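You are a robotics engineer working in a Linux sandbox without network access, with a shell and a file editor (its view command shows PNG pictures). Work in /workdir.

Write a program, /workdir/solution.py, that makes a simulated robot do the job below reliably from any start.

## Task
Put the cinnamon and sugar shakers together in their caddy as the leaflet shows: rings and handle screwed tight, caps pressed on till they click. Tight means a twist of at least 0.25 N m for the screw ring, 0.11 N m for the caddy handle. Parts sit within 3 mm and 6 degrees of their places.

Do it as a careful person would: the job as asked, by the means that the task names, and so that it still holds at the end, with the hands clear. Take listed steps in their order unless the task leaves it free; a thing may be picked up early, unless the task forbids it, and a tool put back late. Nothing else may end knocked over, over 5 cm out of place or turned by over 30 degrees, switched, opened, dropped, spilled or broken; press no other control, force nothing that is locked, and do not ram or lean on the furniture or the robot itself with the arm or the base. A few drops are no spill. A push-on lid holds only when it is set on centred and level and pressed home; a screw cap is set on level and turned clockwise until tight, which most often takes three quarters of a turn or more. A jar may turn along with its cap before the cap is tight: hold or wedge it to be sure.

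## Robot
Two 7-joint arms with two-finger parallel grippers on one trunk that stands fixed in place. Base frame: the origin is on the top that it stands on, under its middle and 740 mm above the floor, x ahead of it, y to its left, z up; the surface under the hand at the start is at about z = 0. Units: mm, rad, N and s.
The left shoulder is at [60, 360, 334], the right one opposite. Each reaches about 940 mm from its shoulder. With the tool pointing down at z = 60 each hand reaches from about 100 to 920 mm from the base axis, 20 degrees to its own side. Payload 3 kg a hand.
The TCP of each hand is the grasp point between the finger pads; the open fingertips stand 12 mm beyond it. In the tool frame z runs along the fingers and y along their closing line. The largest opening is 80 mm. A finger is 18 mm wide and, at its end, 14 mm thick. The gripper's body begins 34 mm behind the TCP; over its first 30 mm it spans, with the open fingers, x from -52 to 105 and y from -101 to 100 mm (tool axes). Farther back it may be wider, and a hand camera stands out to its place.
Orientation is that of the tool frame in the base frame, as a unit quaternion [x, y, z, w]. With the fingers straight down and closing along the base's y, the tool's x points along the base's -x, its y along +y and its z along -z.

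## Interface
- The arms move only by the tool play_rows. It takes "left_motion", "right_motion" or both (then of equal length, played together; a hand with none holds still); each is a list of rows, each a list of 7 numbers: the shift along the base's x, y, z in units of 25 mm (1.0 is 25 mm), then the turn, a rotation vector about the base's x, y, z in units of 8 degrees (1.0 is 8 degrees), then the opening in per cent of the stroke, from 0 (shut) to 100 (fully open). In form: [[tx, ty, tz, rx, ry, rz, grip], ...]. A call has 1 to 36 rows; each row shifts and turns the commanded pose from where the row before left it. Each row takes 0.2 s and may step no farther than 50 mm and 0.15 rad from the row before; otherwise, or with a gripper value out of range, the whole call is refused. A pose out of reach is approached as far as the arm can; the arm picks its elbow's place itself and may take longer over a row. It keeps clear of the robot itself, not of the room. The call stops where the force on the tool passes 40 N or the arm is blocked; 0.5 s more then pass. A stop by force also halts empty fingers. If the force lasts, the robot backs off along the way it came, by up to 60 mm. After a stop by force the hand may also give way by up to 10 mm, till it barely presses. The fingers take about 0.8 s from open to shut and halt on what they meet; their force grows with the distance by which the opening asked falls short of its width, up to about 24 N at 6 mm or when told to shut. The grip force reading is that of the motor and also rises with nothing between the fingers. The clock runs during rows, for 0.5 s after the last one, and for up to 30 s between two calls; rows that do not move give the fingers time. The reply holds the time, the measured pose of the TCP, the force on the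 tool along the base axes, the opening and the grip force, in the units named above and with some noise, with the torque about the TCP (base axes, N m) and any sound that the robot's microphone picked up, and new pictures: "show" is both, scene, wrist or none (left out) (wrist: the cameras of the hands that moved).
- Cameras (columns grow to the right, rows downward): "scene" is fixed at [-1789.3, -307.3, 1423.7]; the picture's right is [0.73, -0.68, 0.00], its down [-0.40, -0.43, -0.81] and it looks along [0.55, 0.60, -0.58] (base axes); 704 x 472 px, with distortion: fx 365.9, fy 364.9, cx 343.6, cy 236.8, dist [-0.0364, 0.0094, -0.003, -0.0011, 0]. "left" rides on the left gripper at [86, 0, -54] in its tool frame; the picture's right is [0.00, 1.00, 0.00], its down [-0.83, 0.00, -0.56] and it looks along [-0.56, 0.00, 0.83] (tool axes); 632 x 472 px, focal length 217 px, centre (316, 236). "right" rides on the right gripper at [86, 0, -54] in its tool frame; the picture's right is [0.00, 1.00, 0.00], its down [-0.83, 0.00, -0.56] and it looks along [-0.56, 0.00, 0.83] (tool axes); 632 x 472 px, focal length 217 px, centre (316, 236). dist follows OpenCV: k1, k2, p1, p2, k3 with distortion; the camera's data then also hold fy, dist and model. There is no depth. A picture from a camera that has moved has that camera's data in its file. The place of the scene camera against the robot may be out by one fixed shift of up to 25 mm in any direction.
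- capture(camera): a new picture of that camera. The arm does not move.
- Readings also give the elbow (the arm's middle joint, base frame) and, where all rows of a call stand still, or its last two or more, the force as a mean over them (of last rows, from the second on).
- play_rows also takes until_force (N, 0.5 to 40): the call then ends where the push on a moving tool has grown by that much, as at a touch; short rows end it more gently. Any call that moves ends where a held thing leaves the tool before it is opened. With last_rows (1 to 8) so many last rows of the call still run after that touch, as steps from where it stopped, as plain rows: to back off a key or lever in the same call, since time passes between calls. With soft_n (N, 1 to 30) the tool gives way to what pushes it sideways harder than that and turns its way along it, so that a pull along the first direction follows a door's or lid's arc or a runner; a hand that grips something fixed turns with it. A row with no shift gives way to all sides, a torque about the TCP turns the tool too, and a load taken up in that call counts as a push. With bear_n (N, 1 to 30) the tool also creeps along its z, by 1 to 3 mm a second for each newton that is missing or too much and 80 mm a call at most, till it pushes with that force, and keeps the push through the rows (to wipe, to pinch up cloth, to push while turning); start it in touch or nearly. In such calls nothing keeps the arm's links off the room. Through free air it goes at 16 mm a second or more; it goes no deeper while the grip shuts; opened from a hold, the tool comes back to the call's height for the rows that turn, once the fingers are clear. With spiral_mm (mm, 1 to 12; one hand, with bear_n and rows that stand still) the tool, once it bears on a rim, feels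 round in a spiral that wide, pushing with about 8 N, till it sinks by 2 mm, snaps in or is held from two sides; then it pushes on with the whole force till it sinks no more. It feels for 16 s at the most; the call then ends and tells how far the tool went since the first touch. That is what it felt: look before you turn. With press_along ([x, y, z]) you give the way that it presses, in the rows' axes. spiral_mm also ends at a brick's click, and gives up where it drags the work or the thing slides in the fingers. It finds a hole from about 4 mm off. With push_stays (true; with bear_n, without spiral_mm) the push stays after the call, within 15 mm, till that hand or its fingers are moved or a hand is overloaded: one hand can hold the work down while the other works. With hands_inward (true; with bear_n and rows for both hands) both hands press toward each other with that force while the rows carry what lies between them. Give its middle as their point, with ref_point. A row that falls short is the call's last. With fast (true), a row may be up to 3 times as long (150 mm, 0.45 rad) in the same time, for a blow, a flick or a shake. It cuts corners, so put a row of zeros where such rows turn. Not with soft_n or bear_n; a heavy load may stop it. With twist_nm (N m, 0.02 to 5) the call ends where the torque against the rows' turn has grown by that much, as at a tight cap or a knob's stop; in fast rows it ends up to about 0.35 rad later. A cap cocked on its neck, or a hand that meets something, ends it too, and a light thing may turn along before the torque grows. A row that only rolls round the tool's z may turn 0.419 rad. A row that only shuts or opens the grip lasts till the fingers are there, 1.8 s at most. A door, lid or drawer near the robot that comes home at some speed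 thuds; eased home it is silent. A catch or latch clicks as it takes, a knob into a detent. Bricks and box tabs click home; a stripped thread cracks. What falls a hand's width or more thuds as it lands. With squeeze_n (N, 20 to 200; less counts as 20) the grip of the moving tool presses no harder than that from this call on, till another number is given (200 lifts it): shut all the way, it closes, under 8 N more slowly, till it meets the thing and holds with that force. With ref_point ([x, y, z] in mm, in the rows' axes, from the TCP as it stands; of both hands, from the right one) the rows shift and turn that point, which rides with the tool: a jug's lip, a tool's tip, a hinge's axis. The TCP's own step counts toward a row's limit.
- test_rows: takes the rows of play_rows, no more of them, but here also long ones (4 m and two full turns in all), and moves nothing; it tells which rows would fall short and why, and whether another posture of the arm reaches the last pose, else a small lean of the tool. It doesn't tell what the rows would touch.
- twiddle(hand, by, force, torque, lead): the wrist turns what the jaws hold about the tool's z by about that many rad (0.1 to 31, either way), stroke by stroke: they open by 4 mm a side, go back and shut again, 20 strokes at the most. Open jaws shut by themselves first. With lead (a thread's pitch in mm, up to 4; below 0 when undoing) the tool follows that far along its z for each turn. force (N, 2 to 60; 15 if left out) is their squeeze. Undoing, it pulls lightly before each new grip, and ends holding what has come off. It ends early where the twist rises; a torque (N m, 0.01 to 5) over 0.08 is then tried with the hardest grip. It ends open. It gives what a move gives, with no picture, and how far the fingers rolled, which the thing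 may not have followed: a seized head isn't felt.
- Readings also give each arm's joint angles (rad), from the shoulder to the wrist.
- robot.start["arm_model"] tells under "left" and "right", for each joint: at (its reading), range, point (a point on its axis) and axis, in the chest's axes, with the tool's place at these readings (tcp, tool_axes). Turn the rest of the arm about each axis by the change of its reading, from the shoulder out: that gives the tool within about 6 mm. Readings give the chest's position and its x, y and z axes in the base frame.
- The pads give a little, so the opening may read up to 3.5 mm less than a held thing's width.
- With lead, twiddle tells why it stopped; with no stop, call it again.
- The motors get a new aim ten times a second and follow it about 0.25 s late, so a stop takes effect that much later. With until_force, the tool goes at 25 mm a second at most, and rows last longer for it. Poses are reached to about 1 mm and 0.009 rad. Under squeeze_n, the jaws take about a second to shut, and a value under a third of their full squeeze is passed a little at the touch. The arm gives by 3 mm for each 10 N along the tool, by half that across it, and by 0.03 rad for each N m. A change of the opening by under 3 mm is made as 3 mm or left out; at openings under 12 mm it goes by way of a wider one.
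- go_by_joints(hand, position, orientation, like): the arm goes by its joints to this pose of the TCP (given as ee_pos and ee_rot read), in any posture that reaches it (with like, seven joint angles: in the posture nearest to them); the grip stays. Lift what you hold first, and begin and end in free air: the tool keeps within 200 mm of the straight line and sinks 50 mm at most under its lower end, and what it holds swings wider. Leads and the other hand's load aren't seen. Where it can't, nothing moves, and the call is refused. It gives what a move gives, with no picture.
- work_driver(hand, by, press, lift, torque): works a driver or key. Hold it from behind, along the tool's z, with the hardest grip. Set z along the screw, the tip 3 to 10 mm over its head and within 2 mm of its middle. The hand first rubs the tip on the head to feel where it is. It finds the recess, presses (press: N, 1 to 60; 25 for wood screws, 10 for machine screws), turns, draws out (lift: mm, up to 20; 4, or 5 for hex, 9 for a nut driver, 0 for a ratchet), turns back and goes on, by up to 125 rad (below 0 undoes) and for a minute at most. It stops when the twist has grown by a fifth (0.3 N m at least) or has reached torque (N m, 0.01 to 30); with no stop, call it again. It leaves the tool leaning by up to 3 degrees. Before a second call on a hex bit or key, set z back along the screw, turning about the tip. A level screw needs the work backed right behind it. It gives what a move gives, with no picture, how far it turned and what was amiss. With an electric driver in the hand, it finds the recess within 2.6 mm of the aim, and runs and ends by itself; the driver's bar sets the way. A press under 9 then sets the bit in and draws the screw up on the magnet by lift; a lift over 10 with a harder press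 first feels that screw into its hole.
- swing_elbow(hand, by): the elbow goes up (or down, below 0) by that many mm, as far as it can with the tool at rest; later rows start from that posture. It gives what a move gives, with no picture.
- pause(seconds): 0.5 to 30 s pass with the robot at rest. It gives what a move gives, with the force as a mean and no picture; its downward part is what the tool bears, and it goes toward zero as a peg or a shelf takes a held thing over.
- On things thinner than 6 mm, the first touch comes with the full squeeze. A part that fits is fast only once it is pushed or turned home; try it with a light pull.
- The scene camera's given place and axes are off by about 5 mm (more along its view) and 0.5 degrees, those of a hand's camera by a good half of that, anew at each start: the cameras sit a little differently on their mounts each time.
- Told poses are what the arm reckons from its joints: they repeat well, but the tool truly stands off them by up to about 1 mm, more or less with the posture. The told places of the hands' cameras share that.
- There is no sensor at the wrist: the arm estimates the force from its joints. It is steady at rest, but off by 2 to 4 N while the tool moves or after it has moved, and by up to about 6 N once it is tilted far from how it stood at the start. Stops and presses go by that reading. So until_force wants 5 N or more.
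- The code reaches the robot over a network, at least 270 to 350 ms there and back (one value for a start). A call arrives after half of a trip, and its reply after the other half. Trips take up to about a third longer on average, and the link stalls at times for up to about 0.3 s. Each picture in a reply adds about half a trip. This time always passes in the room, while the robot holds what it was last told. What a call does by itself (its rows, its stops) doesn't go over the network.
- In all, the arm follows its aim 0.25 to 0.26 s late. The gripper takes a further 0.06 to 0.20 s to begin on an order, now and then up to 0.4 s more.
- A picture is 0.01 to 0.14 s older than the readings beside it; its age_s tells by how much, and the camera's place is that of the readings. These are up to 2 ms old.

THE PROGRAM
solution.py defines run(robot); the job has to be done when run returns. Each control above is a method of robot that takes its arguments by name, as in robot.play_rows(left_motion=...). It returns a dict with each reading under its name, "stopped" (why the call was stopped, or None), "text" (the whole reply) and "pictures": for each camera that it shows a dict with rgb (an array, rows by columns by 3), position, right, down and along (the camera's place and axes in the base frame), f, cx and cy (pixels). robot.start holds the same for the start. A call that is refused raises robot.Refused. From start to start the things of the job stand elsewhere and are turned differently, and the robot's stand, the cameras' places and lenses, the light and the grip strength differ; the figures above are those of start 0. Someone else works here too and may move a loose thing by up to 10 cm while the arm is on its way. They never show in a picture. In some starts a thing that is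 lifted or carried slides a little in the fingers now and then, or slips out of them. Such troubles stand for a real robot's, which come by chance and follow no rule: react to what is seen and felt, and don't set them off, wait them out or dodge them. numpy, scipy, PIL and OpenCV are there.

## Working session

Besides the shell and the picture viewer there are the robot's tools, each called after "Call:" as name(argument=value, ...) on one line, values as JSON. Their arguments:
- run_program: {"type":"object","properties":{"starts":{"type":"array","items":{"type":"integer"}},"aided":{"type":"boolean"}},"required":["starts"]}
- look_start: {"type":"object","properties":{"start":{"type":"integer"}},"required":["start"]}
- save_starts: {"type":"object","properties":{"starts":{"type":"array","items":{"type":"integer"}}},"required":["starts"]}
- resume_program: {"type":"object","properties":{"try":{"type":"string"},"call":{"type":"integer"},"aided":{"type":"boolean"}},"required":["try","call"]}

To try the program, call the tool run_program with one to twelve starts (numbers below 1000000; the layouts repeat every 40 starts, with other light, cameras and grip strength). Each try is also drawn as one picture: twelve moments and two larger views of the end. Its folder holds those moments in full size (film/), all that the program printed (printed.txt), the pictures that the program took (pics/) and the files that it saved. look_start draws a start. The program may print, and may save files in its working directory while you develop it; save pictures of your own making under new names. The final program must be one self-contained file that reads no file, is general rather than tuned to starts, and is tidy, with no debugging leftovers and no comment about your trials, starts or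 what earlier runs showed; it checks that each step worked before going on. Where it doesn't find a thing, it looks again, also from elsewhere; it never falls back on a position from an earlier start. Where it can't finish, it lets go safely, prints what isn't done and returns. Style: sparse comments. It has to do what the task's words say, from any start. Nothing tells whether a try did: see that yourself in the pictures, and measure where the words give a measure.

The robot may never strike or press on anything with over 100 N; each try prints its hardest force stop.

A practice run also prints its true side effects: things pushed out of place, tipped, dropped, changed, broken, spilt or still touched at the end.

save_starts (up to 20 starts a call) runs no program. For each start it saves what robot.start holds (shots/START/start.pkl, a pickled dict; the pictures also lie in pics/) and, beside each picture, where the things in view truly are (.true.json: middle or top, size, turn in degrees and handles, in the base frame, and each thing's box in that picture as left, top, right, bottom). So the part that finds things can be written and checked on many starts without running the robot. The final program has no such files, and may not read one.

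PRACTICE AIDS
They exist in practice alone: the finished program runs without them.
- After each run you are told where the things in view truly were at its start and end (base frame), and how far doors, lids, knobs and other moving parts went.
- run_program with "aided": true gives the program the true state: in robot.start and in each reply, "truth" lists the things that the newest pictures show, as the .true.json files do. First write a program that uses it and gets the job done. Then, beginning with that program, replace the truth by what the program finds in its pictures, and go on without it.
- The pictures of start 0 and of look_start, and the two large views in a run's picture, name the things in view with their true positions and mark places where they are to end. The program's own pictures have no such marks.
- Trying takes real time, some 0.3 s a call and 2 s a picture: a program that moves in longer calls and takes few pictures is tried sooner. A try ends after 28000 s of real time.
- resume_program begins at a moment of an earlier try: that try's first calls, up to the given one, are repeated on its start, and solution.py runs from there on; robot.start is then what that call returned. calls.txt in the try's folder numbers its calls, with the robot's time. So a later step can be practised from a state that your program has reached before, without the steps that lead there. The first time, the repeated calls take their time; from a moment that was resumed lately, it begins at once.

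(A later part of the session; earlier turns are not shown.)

```bash
cd /workdir && cat dev/logs.py && cat mk.sh && cat dev/lg.sh && cat dev/ed.py && cat dev/load.py && ls dev tries 2>/dev/null | head -100
```

```text
import pickle, time, traceback
PICS=[]; _f=open('log.txt','w'); _calls=[0]; _J=[]
np.set_printoptions(precision=2,suppress=True,linewidth=200)
def log(*a):
    _f.write(f"[{_calls[0]}] "+' '.join(map(str,a))+'\n'); _f.flush()
_print=print
def print(*a): log('PRINT',*a); _print(*a)
class _Spy:
    def __init__(s,r): s.r=r; s.start=r.start; s.Refused=r.Refused
    def __getattr__(s,n):
        def f(**k):
            _calls[0]+=1
            try: r=getattr(s.r,n)(**k)
            except s.r.Refused as e: _calls[0]-=1; log('REFUSED',n,e); raise
            ex=[l for l in r['text'].splitlines() if l.startswith('heard')]
            if n=='test_rows' and 'fall short' in r['text']: log('TEST',r['text'][:300])
            if n!='test_rows' and (r.get('stopped') or ex):
                h='left' if 'left_motion' in k or k.get('hand')=='left' else 'right'
                log('  ',n,h,r.get(h+'_ee_pos'),r.get(h+'_wrist_force'),(r.get('stopped') or '')[:110],ex)
            if k.get('spiral_mm'): log('SPIRAL',[l for l in r['text'].splitlines() if not l.startswith(("left_","right_","chest","head","time"))])
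            if n=='capture':
                h=k['camera']; hd=next(x for x in _J[0].hands if x.side==h)
                fr=[f.name for f in traceback.extract_stack()]; nm=next(('survey' if n in('scan','pirouette') and 'survey' in fr else n for n in fr[::-1] if n in('scan','pirouette','overlook','spot','inspect')),'')
                PICS.append(dict(name=nm,call=_calls[0],hand=h,pic=r['pictures'][h],pose=(hd.tcp,hd.tool),opening=hd.opening,q=hd.q,truth=r.get('truth'),
                    load=hd.load and (hd.load.part.name,hd.load.foot.copy(),hd.load.axis.copy()),things={t.name:(t.pos.copy(),t.yaw,t.on and t.on.name) for t in _J[0].things.values()}))
            return r
        return f
def _trace(cls,name):
    g=getattr(cls,name)
    def f(self,*a,**k):
        d=lambda x: x.name if isinstance(x,Thing) else f'{x.hand.side}:{x.pose[:3].round()} y{np.degrees(x.pose[3]):.0f} t{np.degrees(x.pose[4]):.0f}' if isinstance(x,Stance) else str(x) if isinstance(x,np.ndarray) and x.size==3 else ''
        log(name.upper(),*[d(x) for x in a],*[d(x) for x in k.values()]); return g(self,*a,**k)
    setattr(cls,name,f)
for _n in('drag_out','put_back','overlook','follow','bring','set_aside','grasp','deliver','run_down','tighten','press','screw_handle','take_stance','recover'): _trace(Job,_n)
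_K={'shaker caddy':CADDY,'handle holder':HOLDER,'caddy handle':HANDLE}
_seen=set()
def _compare(job,truth,force=None):
    for t in truth or []:
        k=_K.get(t['name']) or {'shaker':JAR,'sieve':SIEVE,'ring':RING,'cap':CAP}.get(t['name'].split()[-1])
        if not k: continue
        f=np.array([*t['centre'][:2],t['foot_top_z'][0]],float)
        c=[x for x in job.things.values() if x.kind is k and (k in(RING,CADDY,HOLDER,HANDLE) or x.name==t['name'])]
        if not c: continue
        x=min(c,key=lambda x:norm(x.pos-f)); e=x.pos-f; dy=np.degrees(wrap(x.yaw-rad(t['yaw']))) if k is CADDY else 0
        bad=norm(e[:2])>3.5 or abs(e[2])>2.5 or t['tilt']>3 or abs(dy)>3
        key=(x.name,tuple(f),tuple(x.pos.round()))
        if x is force or (bad and key not in _seen): _seen.add(key); log('OFF' if bad else 'true',x.name,f,'err',e.round(1),'tilt',t['tilt'],'dyaw',round(dy))
def _after(name):
    g=getattr(Looker,name)
    def f(self,*a):
        r=g(self,*a)
        if name=='survey':
            for p in PICS: _compare(self,p['truth'])
            log('mounts',[h.mount*[1,1,1,57,57,57] for h in self.hands],'leaflets',np.array(self.room.leaflets)[:,:3].round(2).tolist())
        else:
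            PICS[-1]['name']+=' '+(a[0].load.part.name if name=='inspect' else a[1].name); _compare(self,PICS[-1]['truth'],a[0].load.part if name=='inspect' else a[1])
        return r
    setattr(Looker,name,f)
for _n in('survey','spot','inspect'): _after(_n)
_init=Job.__init__
def _i(self,r): _J.append(self); _init(self,r)
Job.__init__=_i
_run=run
def run(robot):
    t=time.process_time()
    try: _run(_Spy(robot))
    except Exception: log(traceback.format_exc()); _print(traceback.format_exc()[-700:])
    finally:
        for p in PICS: p['pic']=dict(p['pic'],rgb=None,jpg=cv2.imencode('.jpg',p['pic']['rgb'],[1,97,cv2.IMWRITE_JPEG_SAMPLING_FACTOR,cv2.IMWRITE_JPEG_SAMPLING_FACTOR_444])[1])
        pickle.dump(PICS,open('log.pkl','wb')); log('cpu',time.process_time()-t)
#!/bin/bash
# mk.sh aid | log | final
cd /workdir
case $1 in aid) X="dev/aid.py dev/logs.py";; log) X="dev/logs.py";; *) X="";; esac
cat src/*.py $X > solution.py; [ -z "$X" ] && sed -i "/^ *log(/d" solution.py; true && python3 -m py_compile solution.py
#!/bin/bash
# lg.sh RUN from to : compact log
awk -v a=${2:-0} -v b=${3:-9999} '{n=substr($1,2)+0} n>=a && n<=b' /workdir/runs/$1/log.txt | sed -e 's/stopped in row \([0-9]*\) ([a-z]* hand): the /r\1 /' -e 's/; the commanded.*\[/ [/' -e 's/force on the tool changed by as much as was asked/touch/' -e 's/  */ /g' | cut -c1-${4:-170}
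def sub(path, old, new, count=1):
    path='/workdir/'+path; s=open(path).read(); assert old in s, (path, old[:70]); open(path,'w').write(s.replace(old,new,count))
def between(path, start, end, new):
    path='/workdir/'+path; s=open(path).read(); i=s.index(start); j=s.index(end,i) if end else len(s); open(path,'w').write(s[:i]+new+s[j:])
A,B,C,P,L,J='src/a_base.py','src/b_eye.py','src/c_hand.py','src/d_plan.py','src/e_look.py','src/f_job.py'
import sys,types,pickle,time,numpy as np,os
sys.path.insert(0,'/workdir/dev'); from layouts import *
M=types.ModuleType('M'); sys.modules['M']=M
for f in sorted(os.listdir('/workdir/src')):
    if f.endswith('.py'): exec(compile(open(f'/workdir/src/{f}').read(),f'/workdir/src/{f}','exec'),M.__dict__)
def world(s):
    st=pickle.load(open(f'/workdir/shots/{s}/start.pkl','rb')); H=[M.Hand(None,x,st) for x in('left','right')]
    room=M.Room(); fill(M,room,layout(s)); return H,room,M.Planner(room,H)
np.set_printoptions(precision=2,suppress=True,linewidth=160)
M.log=lambda *a: None
dev:
aid.py
bp.py
e1.py
e10.py
e11.py
e12.py
e13.py
e14.py
e15.py
e16.py
e17.py
e18.py
e19.py
e2.py
e3.py
e4.py
e5.py
e6.py
e7.py
e8.py
e9.py
ed.py
kin0.py
lay0.json
lay1.json
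lay16.json
lay17.json
lay2.json
lay3.json
lay31.json
lay5.json
lay6.json
layouts.py
leaf.py
lg.sh
lib0.py
load.py
logs.py
map.py
mklay.py
mont.py
pics.py
probeD.pkl
src_029
t1.py
t10.py
t11.py
t12.py
t13.py
t14.py
t15.py
t2.py
t3.py
t4.py
t5.py
t6.py
t7.py
t8.py
t9.py
t_duet.py
t_duet2.py
t_duet3.py
t_map.py
t_plan.py
t_station.py
vis.py
x1.py
```

```bash
cd /workdir && dev/lg.sh 029_start0 470 600 220 | head -90; cat dev/pics.py; cat dev/vis.py | head -70
```

```text
[471] play_rows right [404.6, 143.2, 110.4] [0.9, 0.8, 3.0] r15 touch []
[471] touch -0.17510340671722702
[474] pinpoint? brown cap [404.71 143.3 96. ]
[474] pinpoint brown cap 0.72 [404.28 142.92 96. ]
[474] true brown cap [404. 143. 96.] err [ 0.3 -0.1 0. ] tilt 0 dyaw 0
[474] PRESS brown cap
[474] TAKE_STANCE right:[404. 143. 124.] y101 t0 
[479] pinpoint? brown cap [404.28 142.92 96. ]
[479] pinpoint brown cap 0.71 [404.26 143.22 96. ]
[479] true brown cap [404. 143. 96.] err [0.3 0.2 0. ] tilt 0 dyaw 0
[482] play_rows right [404.6, 142.9, 124.2] [-1.2, 1.7, 0.5] r8 touch []
[483] press [404.9 143.3 123.8] [-1.9 1.3 12.7] [False, False]
[484] play_rows right [405.3, 143.5, 123.0] [-2.3, -0.6, 16.3] ['heard: snap']
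[484] press [405.3 143.5 123. ] [-2.3 -0.6 16.3] [False, True]
[487] pinpoint? brown cap [404.26 143.22 96. ]
[487] pinpoint brown cap 0.63 [404.78 142.76 96. ]
[487] true brown cap [405. 143. 95.] err [-0.2 -0.2 1. ] tilt 0 dyaw 0
[487] BRING white cap second ring
[487] TAKE_STANCE left:[297. -94. 14.] y-62 t0 
[495] GRASP white cap left:[297. -94. 14.] y-62 t0
[496] pinpoint? white cap [296.84 -94.24 0. ]
[496] pinpoint white cap 0.76 [296.85 -94.23 0. ]
[496] true white cap [297. -95. 0.] err [-0.2 0.8 0. ] tilt 0 dyaw 0
[499] DELIVER white cap second ring [392. 55.63 96. ] left:[392. 56. 110.] y-42 t0 
[502] load white cap 0.43 [0.02 0.05]
[502] pinpoint? second ring [392. 55.63 78.5 ]
[502] pinpoint second ring 0.57 [392.05 56.97 78.5 ]
[502] true white cap [392. 56. 171.] err [-0.4 0.5 -0.1] tilt 0 dyaw 0
[504] play_rows left [392.2, 56.8, 111.2] [-0.8, 0.7, -0.7] r15 touch []
[504] touch 0.24556266764598433
[507] pinpoint? white cap [391.98 57.05 96. ]
[507] pinpoint white cap 0.66 [392.27 57.49 96. ]
[507] true white cap [392. 57. 96.] err [0.3 0.5 0. ] tilt 0 dyaw 0
[507] PRESS white cap
[507] TAKE_STANCE left:[392. 57. 124.] y-87 t0 
[512] pinpoint? white cap [392.27 57.49 96. ]
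[512] pinpoint white cap 0.7 [392.32 57.03 96. ]
[512] true white cap [392. 57. 96.] err [0.3 0. 0. ] tilt 0 dyaw 0
[515] play_rows left [392.3, 57.1, 124.5] [-0.6, 0.0, -0.6] r8 touch []
[516] press [392.7 56.7 124. ] [-1.6 1.8 13.2] [False, False]
[517] play_rows left [392.9, 56.4, 123.0] [-2.7, 1.8, 19.4] ['heard: snap']
[517] press [392.9 56.4 123. ] [-2.7 1.8 19.4] [True, False]
[520] pinpoint? white cap [392.32 57.03 96. ]
[520] pinpoint white cap 0.7 [392.55 57.86 96. ]
[520] true white cap [392. 57. 95.] err [0.5 0.9 1. ] tilt 0 dyaw 0
[520] BRING handle caddy
[520] TAKE_STANCE right:[270. 358. 136.] y-16 t30 
[528] GRASP handle right:[270. 358. 136.] y-16 t30
[529] pinpoint? handle [269.74 357.68 5. ]
[529] pinpoint handle 0.74 [269.31 357.36 5. ]
[529] true handle [269. 357. 5.] err [0.3 0.4 0. ] tilt 0 dyaw 0
[532] DELIVER handle caddy [399.33 99.41 30. ] right:[399. 99. 161.] y-51 t30 
[535] load handle 0.31 [ 0.04 -0.45]
[535] pinpoint? caddy [399.33 99.41 0. ]
[535] pinpoint caddy 0.7 [399.52 98.88 0. ]
[535] true handle [435. 54. 130.] err [ 0.2 -0.6 -0.4] tilt 0 dyaw 0
[537] play_rows right [399.7, 98.8, 169.3] [-1.7, 1.5, 1.8] r9 touch []
[537] touch 7.999428118692464
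[538] play_rows right [400.0, 98.9, 169.3] [-0.9, 1.8, 0.3] r3 touch []
[538] touch 7.999428118692464
[539] SPIRAL ["right joints allow a turn about the tool's z of: [1.047, -5.934]", 'the right tool went since the first touch: [0.4, -0.5, -2.4]', 'stops so far: 1, the hardest at 40 N']
[539] felt [ 1.2 -0.96 5.6 ]
[541] load handle 0.33 [0. 0.99]
[541] pinpoint? caddy [399.52 98.88 0. ]
[541] pinpoint caddy 0.73 [399.35 98.8 0. ]
[541] true handle [435. 53. 128.] err [-0.1 -0.9 -2.1] tilt 0 dyaw 0
[543] play_rows right [399.6, 99.2, 166.9] [-1.2, 0.7, 0.2] r11 touch []
[543] touch 5.599428118692458
[544] play_rows right [399.5, 98.9, 166.9] [-0.3, 2.3, 2.2] r4 touch []
[544] touch 5.599428118692458
[545] play_rows right [399.7, 98.2, 156.6] [-1.5, 3.5, 3.6] stopped in row 3 (right hand): it sank and bears again, or is held from two sides []
[545] SPIRAL ["right joints allow a turn about the tool's z of: [1.047, -5.934]", 'the right tool went since the first touch: [-0.2, -0.8, -10.2]', 'stops so far: 1, the hardest at 40 N', 'stopped in row 3 (right hand): 
[545] felt [ 0.58 -0.88 -4.7 ]
[547] load handle 0.33 [0.07 0.07]
[547] pinpoint? caddy [399.35 98.8 0. ]
[547] pinpoint caddy 0.72 [399.23 98.55 0. ]
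[547] OFF handle [434. 56. 134.] err [ 1.7 -2.6 -4.4] tilt 1 dyaw 0
[549] play_rows right [399.3, 98.7, 164.7] [-1.9, 2.0, 0.8] r12 touch []
[549] touch 3.399428118692441
[552] pinpoint? handle [399.16 98.81 30. ]
[552] pinpoint handle 0.23 [400.95 104.76 30. ]
[552] FOLLOW caddy
[552] pinpoint? caddy [399.23 98.55 0. ]
[552] pinpoint caddy 0.68 [399.46 98.64 0. ]
[552] OFF handle [341. 146. -6.] err [ 58.4 -47.1 36. ] tilt 100 dyaw 0
[552] TAKE_STANCE right:[399. 99. 161.] y39 t0 
[557] GRASP handle right:[399. 99. 161.] y39 t0
[558] pinpoint? handle [399.39 98.9 30. ]
[558] pinpoint handle 0.2 [392.93 91.29 30. ]
[558] FOLLOW caddy
import sys,pickle,numpy as np,cv2
# pics.py RUN idx,idx "x0,x1,y0,y1" scale cols
P=pickle.load(open(f'/workdir/runs/{sys.argv[1]}/log.pkl','rb'))
for p in P:
    if p['pic'].get('jpg') is not None: p['pic']['rgb']=cv2.imdecode(p['pic']['jpg'],1)
sel=sys.argv[2]
idx=[int(i) for i in sel.split(',')] if sel[0].isdigit() else [i for i,p in enumerate(P) if sel in p['name']]
x0,x1,y0,y1=map(int,sys.argv[3].split(',')); s=float(sys.argv[4]); cols=int(sys.argv[5])
T=[]
for i in idx:
    im=cv2.resize(np.ascontiguousarray(P[i]['pic']['rgb'][y0:y1,x0:x1,::-1]),None,fx=s,fy=s,interpolation=cv2.INTER_CUBIC)
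    cv2.putText(im,f"{i} {P[i]['name']}",(3,12),0,.4,(0,255,0),1); T.append(im)
while len(T)%cols: T.append(T[0]*0)
cv2.imwrite('/workdir/pics/b.png',np.vstack([np.hstack(T[i:i+cols]) for i in range(0,len(T),cols)]))
from load import *
import cv2,glob
from types import SimpleNamespace as NS
KIND={'shaker caddy':M.CADDY,'handle holder':M.HOLDER,'caddy handle':M.HANDLE}
def kind_of(n): return KIND.get(n) or ({'shaker':M.JAR,'sieve':M.SIEVE,'ring':M.RING,'cap':M.CAP}.get(n.split()[-1]))
def true_things(truth):
    out=[]
    for t in truth:
        k=kind_of(t['name'])
        if k: out.append(M.Thing(t['name'],k,np.array([*t['centre'][:2],t['foot_top_z'][0]],float),np.radians(t['yaw']))); out[-1].tilt=t['tilt']
    return out
class Run:
    def __init__(s,name):
        s.name=name; s.P=pickle.load(open(f'/workdir/runs/{name}/log.pkl','rb')); s.hands={h:NS(side=h,mount=np.zeros(6)) for h in('left','right')}
        for p in s.P:
            if p['pic'].get('jpg') is not None: p['pic']['rgb']=cv2.imdecode(p['pic']['jpg'],1)
        s.ns=next((i for i,p in enumerate(s.P) if not(p['name'][:1].isdigit() or p['name'][:3] in('cal','sur'))),len(s.P))
        T={}
        for p in s.P[:s.ns]:
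            for t in p['truth'] or []: T.setdefault((t['name'],tuple(t['centre'])),t)
        s.truth=list(T.values())
    def view(s,i):
        p=s.P[i]; h=s.hands[p['hand']]; h.tcp,h.tool=p['pose'][:2]; h.opening=p['opening']
        v=M.View(p['pic'],h); v.rgb=p['pic']['rgb']; v.tcp,v.tool=h.tcp,h.tool; return v
    def survey(s): return [s.view(i) for i in range(s.ns)]
def draw(v,things,others=None,crop=(0,632,0,472),sc=1):
    x0,x1,y0,y1=crop
    im=np.ascontiguousarray(v.rgb[:,:,::-1]).copy(); im[v.clear==0,0]=200
    im=cv2.resize(im[y0:y1,x0:x1],None,fx=sc,fy=sc,interpolation=cv2.INTER_CUBIC)
    for t in things:
        p,n=v.trace(t,things if others is None else others)
        if len(p):
          for u in v.project(t.pos+p@t.frame.T): cv2.circle(im,tuple(np.int32((u-[x0,y0]+.5)*sc)),0 if sc<2 else 1,(0,255,0),-1)
    return im
def show(ims,cols):
    ims=list(ims)
    while len(ims)%cols: ims.append(ims[0]*0)
    cv2.imwrite('/workdir/pics/b.png',np.vstack([np.hstack(ims[i:i+cols]) for i in range(0,len(ims),cols)]))
def true_cal(R,views=None):
    V=views or R.survey(); T=true_things(R.truth); H=list(R.hands.values())
    def place(x): H[0].mount=x[:6]; H[1].mount=x[6:]
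    return M.adjust(V,T,T,place,np.zeros(12),np.tile([3,3,4,.006,.006,.006],2),(6,4,3,2,1.5,1.5))
RUNS=['023_start0','023_start1','025_start2','027_start3','027_start17','027_start5','027_start6']
```

```bash
cd /workdir && cat dev/aid.py | head -60; grep -n mounts runs/029_start*/log.txt; ls runs | tail -12; ls runs/029_start0; sed -n 515,530p runs/029_start0/calls.txt | cut -c1-150
```

```text
class Eye: pass
class View:
    def __init__(s,pic,hand): s.pic=pic; s.hand=hand
NAMES={'shaker caddy':('caddy',CADDY),'handle holder':('holder',HOLDER),'caddy handle':('handle',HANDLE)}
def _foot(t):
    return np.array([*t['centre'][:2],t['foot_top_z'][0]],float)
def _true(job,thing):
    nm='screw ring' if thing.kind is RING else {v[0]:k for k,v in NAMES.items()}.get(thing.name,thing.name)
    c=[t for t in job.readings['truth'] if t['name']==nm]
    if thing.kind is RING:
        o=next(t for t in job.things.values() if t.kind is RING and t is not thing)
        c=[t for t in c if norm(_foot(t)[:2]-o.pos[:2])>12]
    return min(c,key=lambda t:norm(_foot(t)-thing.pos),default=None)
def _survey(job):
    seen={}
    def snap(h,name):
        h.look(); PICS[-1]['name']=name
        for t in job.readings['truth']: seen[t['name'],tuple(t['centre'])]=t
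    for h in job.hands: h.travel(np.r_[h.pose[:2],380,h.pose[3:]])
    for h in job.hands: job.park(h)
    for h,ys in((job.hands[1],(-350,-120)),(job.hands[0],(110,340,570))):
        for i,y in enumerate(ys):
            for x,t in((390,24),(230,34))[::1-2*(i%2)]:
                p=np.array([0,0,0,0,rad(t)]); p[:3]=np.array([x,y,350.])-axes(p)@[86,0,-54]
                if x==390 and i==0:
                    top=moved(p,(0,0,70)); h.jump(top,h.arm.solve(top[None])[0][0])
                h.travel(p,step=48); snap(h,f'{x}_{y}')
        job.park(h)
    C=np.mean([t['centre'] for t in seen.values() if any(k in t['name'] for k in('shaker','sieve','ring','cap','handle'))],0)
    for h in job.hands:
        sg=-h.arm.sense; p=np.array([330,sg*min(sg*C[1]+60,60),200,0,0]); b=h.arm.bearing(p)
        for i,d in enumerate((1.5,0,-1.5,-3.0)):
            p[3]=b+sg*d
            if i==0:
                top=moved(p,(0,0,135)); h.jump(top,h.arm.solve(top[None])[0][0])
            h.travel(p,turn=.145); snap(h,f'cal{h.side}{i}')
        job.park(h)
    rings=list(PARTS[2])
    for t in seen.values():
        nm=t['name']; yaw=rad(t['yaw']); kind={'shaker':JAR,'sieve':SIEVE,'ring':RING,'cap':CAP}.get(nm.split()[-1])
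        if nm in NAMES: nm,kind=NAMES[nm]
        if kind is RING:
            if not rings: continue
            nm=rings.pop(0)
        if kind: job.things[nm]=Thing(nm,kind,_foot(t),yaw)
        elif nm=='leaflet': job.room.add_leaflet(_foot(t)-96.5*heading(yaw+np.pi/2),yaw+np.pi/2)
        elif nm=='fruit dish': job.room.fixed.append((*t['centre'][:2],yaw,80,105,0,36,0))
    if 'holder' not in job.things: job.things['holder']=Thing('holder',HOLDER,job.things['handle'].pos*[1,1,0])
def _update(job,held=None):
    for th in job.things.values():
        t=_true(job,th)
        if t and th is not held:
            if norm(_foot(t)[:2]-th.pos[:2])>5: log('MOVED',th.name,th.pos,'->',t['centre'],t['tilt'])
            th.pos=_foot(t); th.yaw=rad(t['yaw'])
def _spot(job,hand,thing):
    hand.look(); PICS[-1]['name']='spot '+thing.name; _update(job); t=_true(job,thing)
    log('spot',thing.name,t and (t['centre'],t['foot_top_z'],t['tilt']))
    return t is not None and t['tilt']<5
runs/029_start0/log.txt:30:[54] mounts [array([-1.2 ,  1.95, -0.64,  0.12, -0.12,  0.07]), array([ 0.6 , -0.59,  0.81,  0.33, -0.03, -0.02])] leaflets [[618.67, -21.56, -0.07], [667.0, -784.0, 0.0]]
runs/029_start3/log.txt:28:[64] mounts [array([1.14, 1.91, 6.85, 0.12, 0.21, 0.12]), array([-0.43, -0.16, -5.07,  0.23,  0.15, -0.24])] leaflets [[635.98, -201.3, 0.12], [665.0, -618.0, 0.0]]
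024_start2
024_start3
025_start2
025_start3
026_start2
027_start17
027_start3
027_start5
027_start6
028_start6
029_start0
029_start3
calls.txt
film
film.png
log.pkl
log.txt
pics
printed.txt
solution.py
515 980.3 s play_rows
516 981.9 s play_rows
517 983.1 s play_rows
518 984.9 s play_rows
519 986.5 s play_rows
520 986.8 s capture
521 989.2 s play_rows
522 991.9 s go_by_joints
523 994.5 s go_by_joints
524 998.2 s go_by_joints
525 1001.1 s go_by_joints
526 1001.4 s test_rows
527 1003.1 s play_rows
528 1003.4 s test_rows
529 1003.7 s capture
530 1004.9 s play_rows
```

```bash
cd /workdir && grep -hE "turn |more|released|TIGHTEN" runs/029_start0/log.txt | cut -c1-100 | head -60; echo; grep -hE "turn |more|released|TIGHTEN" runs/029_start3/log.txt | cut -c1-100 | head -40; echo; for r in runs/02[3-9]*; do grep -B3 -h "left the tool" $r/log.txt | grep -E "left the tool|DELIVER" | cut -c1-150; done | head -50
```

```text
[101] SPIRAL ["right joints allow a turn about the tool's z of: [2.443, -4.538]", 'the right tool we
[107] SPIRAL ["right joints allow a turn about the tool's z of: [2.269, -4.538]", 'the right tool we
[362] TIGHTEN first ring
[378] turn 3.3 [-0.01  0.04] True
[379] more [0.32 0.3 ]
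[380] more [0.52 0.46]
[381] more [0.52 0.45]
[382] more [0.48 0.33]
[383] more [0.45 0.35]
[384] more [0.44 0.36]
[385] more [0.42 0.21]
[386] more [0.39 0.29]
[387] more [0.36 0.25]
[388] more [0.27 0.08]
[389] released [0.25 0.19]
[392] turn 1.1 [-0.19  0.01] True
[393] more [0.   0.26]
[394] more [0.2  0.43]
[395] more [0.22 0.43]
[396] more [0.2  0.36]
[397] more [0.42 0.46]
[398] more [0.48 0.44]
[399] more [0.47 0.52]
[400] more [0.45 0.54]
[401] more [0.4  0.54]
[402] more [0.41 0.62]
[403] more [0.41 0.63]
[404] more [0.37 0.59]
[405] released [0.42 0.38]
[411] TIGHTEN second ring
[425] turn 3.5 [0.05 0.02] True
[426] more [0.46 0.34]
[427] more [0.63 0.55]
[428] released [0.45 0.48]
[539] SPIRAL ["right joints allow a turn about the tool's z of: [1.047, -5.934]", 'the right tool we
[545] SPIRAL ["right joints allow a turn about the tool's z of: [1.047, -5.934]", 'the right tool we

[183] SPIRAL ["left joints allow a turn about the tool's z of: [3.316, -3.84]", 'the left tool went 
[279] TIGHTEN first ring
[293] turn 7.9 [0.01 0.03] True
[294] more [0.38 0.32]
[295] more [0.63 0.58]
[296] released [0.56 0.45]
[302] TIGHTEN second ring
[316] turn 4.5 [-0.15 -0.07] True
[317] more [0.12 0.27]
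[318] more [0.32 0.53]
[319] more [0.39 0.57]
[320] more [0.45 0.64]
[321] more [0.42 0.6 ]
[322] more [0.41 0.6 ]
[323] more [0.33 0.5 ]
[324] more [0.33 0.53]
[325] more [0.29 0.54]
[326] released [0.36 0.31]
[329] turn 0.7 [ 0.04 -0.05] True
[330] more [0.18 0.14]
[331] more [0.48 0.41]
[332] more [0.36 0.38]
[333] more [0.41 0.45]
[334] more [0.43 0.48]
[335] more [0.47 0.52]
[336] more [0.59 0.63]
[337] released [0.79 0.62]
[414] SPIRAL ["left joints allow a turn about the tool's z of: [3.142, -3.665]", 'the left tool went
[420] SPIRAL ["left joints allow a turn about the tool's z of: [3.142, -3.665]", 'the left tool went
[426] SPIRAL ["left joints allow a turn about the tool's z of: [3.142, -3.665]", 'the left tool went
[448] SPIRAL ["left joints allow a turn about the tool's z of: [3.142, -3.665]", 'the left tool went
[454] SPIRAL ["left joints allow a turn about the tool's z of: [3.142, -3.665]", 'the left tool went
[460] SPIRAL ["left joints allow a turn about the tool's z of: [3.142, -3.665]", 'the left tool went
[482] SPIRAL ["left joints allow a turn about the tool's z of: [3.142, -3.665]", 'the left tool went
[488] SPIRAL ["left joints allow a turn about the tool's z of: [3.142, -3.665]", 'the left tool went
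[494] SPIRAL ["left joints allow a turn about the tool's z of: [3.142, -3.665]", 'the left tool went
[516] SPIRAL ["left joints allow a turn about the tool's z of: [3.491, -3.142]", 'the left tool went
[522] SPIRAL ["left joints allow a turn about the tool's z of: [3.491, -3.142]", 'the left tool went
[528] SPIRAL ["left joints allow a turn about the tool's z of: [3.491, -3.142]", 'the left tool went
[550] SPIRAL ["left joints allow a turn about the tool's z of: [3.316, -3.142]", 'the left tool went

[368] DELIVER white cap second ring [361. -60.  96.] right:[361. -60. 110.] y30 t0 
[370]    play_rows right [353.7, 87.5, 146.9] [-0.6, -1.4, -1.4] stopped in row 5 (right hand): the held thing left the tool; the commanded pose is no
[382] DELIVER white cap second ring [361. -60.  96.] right:[361. -60. 110.] y30 t0 
[384]    play_rows right [300.6, 118.3, 130.9] [-0.3, -0.6, -1.1] stopped in row 4 (right hand): the held thing left the tool; the commanded pose is n
[396] DELIVER white cap second ring [361. -60.  96.] right:[361. -60. 110.] y30 t0 
[398]    play_rows right [340.8, 23.0, 210.2] [-1.0, 0.0, -0.9] stopped in row 14 (right hand): the held thing left the tool; the commanded pose is no
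[20]    play_rows right [354.0, 87.6, 110.0] [1.7, -1.5, -0.7] stopped in row 2 (right hand): the held thing left the tool; the commanded pose is now 
[21] [354.   87.6 110. ] 9.7 0.0 stopped in row 2 (right hand): the held thing left the tool; the commanded pose is now the measured one ([356.0, 89.0
[103] DELIVER sugar shaker caddy [ 332.19 -184.32    8.  ] left:[ 332. -184.   68.] y-63 t0 
[105]    play_rows left [506.4, 126.4, 106.0] [-0.1, -0.3, -1.4] stopped in row 1 (left hand): the held thing left the tool; the commanded pose is now
[142] DELIVER sugar shaker caddy [391.73  55.31   8.  ] right:[392.  55.  68.] y111 t0 
[144]    play_rows right [270.1, 190.4, 99.7] [0.8, 3.5, 0.4] stopped in row 4 (right hand): the held thing left the tool; the commanded pose is now t
[303] DELIVER second ring silver sieve [391.91  54.96  83.  ] right:[392.  55.  98.] y36 t0 
[304]    play_rows right [304.7, 103.7, 51.4] [0.5, 0.8, 0.4] stopped in row 4 (right hand): the held thing left the tool; the commanded pose is now t
[443] DELIVER brown cap first ring [404.36 143.51  96.  ] right:[404. 144. 110.] y41 t0 
[444]    play_rows right [302.3, -8.5, 54.5] [1.6, 1.7, 0.9] stopped in row 4 (right hand): the held thing left the tool; the commanded pose is now th
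[159] DELIVER first ring gold sieve [348.17 -77.75  83.  ] left:[348. -78.  98.] y-117 t0 
[160]    play_rows left [141.0, 18.3, 54.6] [0.9, 0.2, 0.4] stopped in row 4 (left hand): the held thing left the tool; the commanded pose is now the 
[386] DELIVER white cap second ring [ 332.76 -163.97   96.  ] right:[ 333. -164.  113.] y-9 t45 
[388]    play_rows right [276.9, 63.4, 177.5] [2.3, -0.3, 0.3] stopped in row 15 (right hand): the held thing left the tool; the commanded pose is nowgrep: runs/023_start0/log.txt: No such file or directory
grep: runs/023_start1/log.txt: No such file or directory
```

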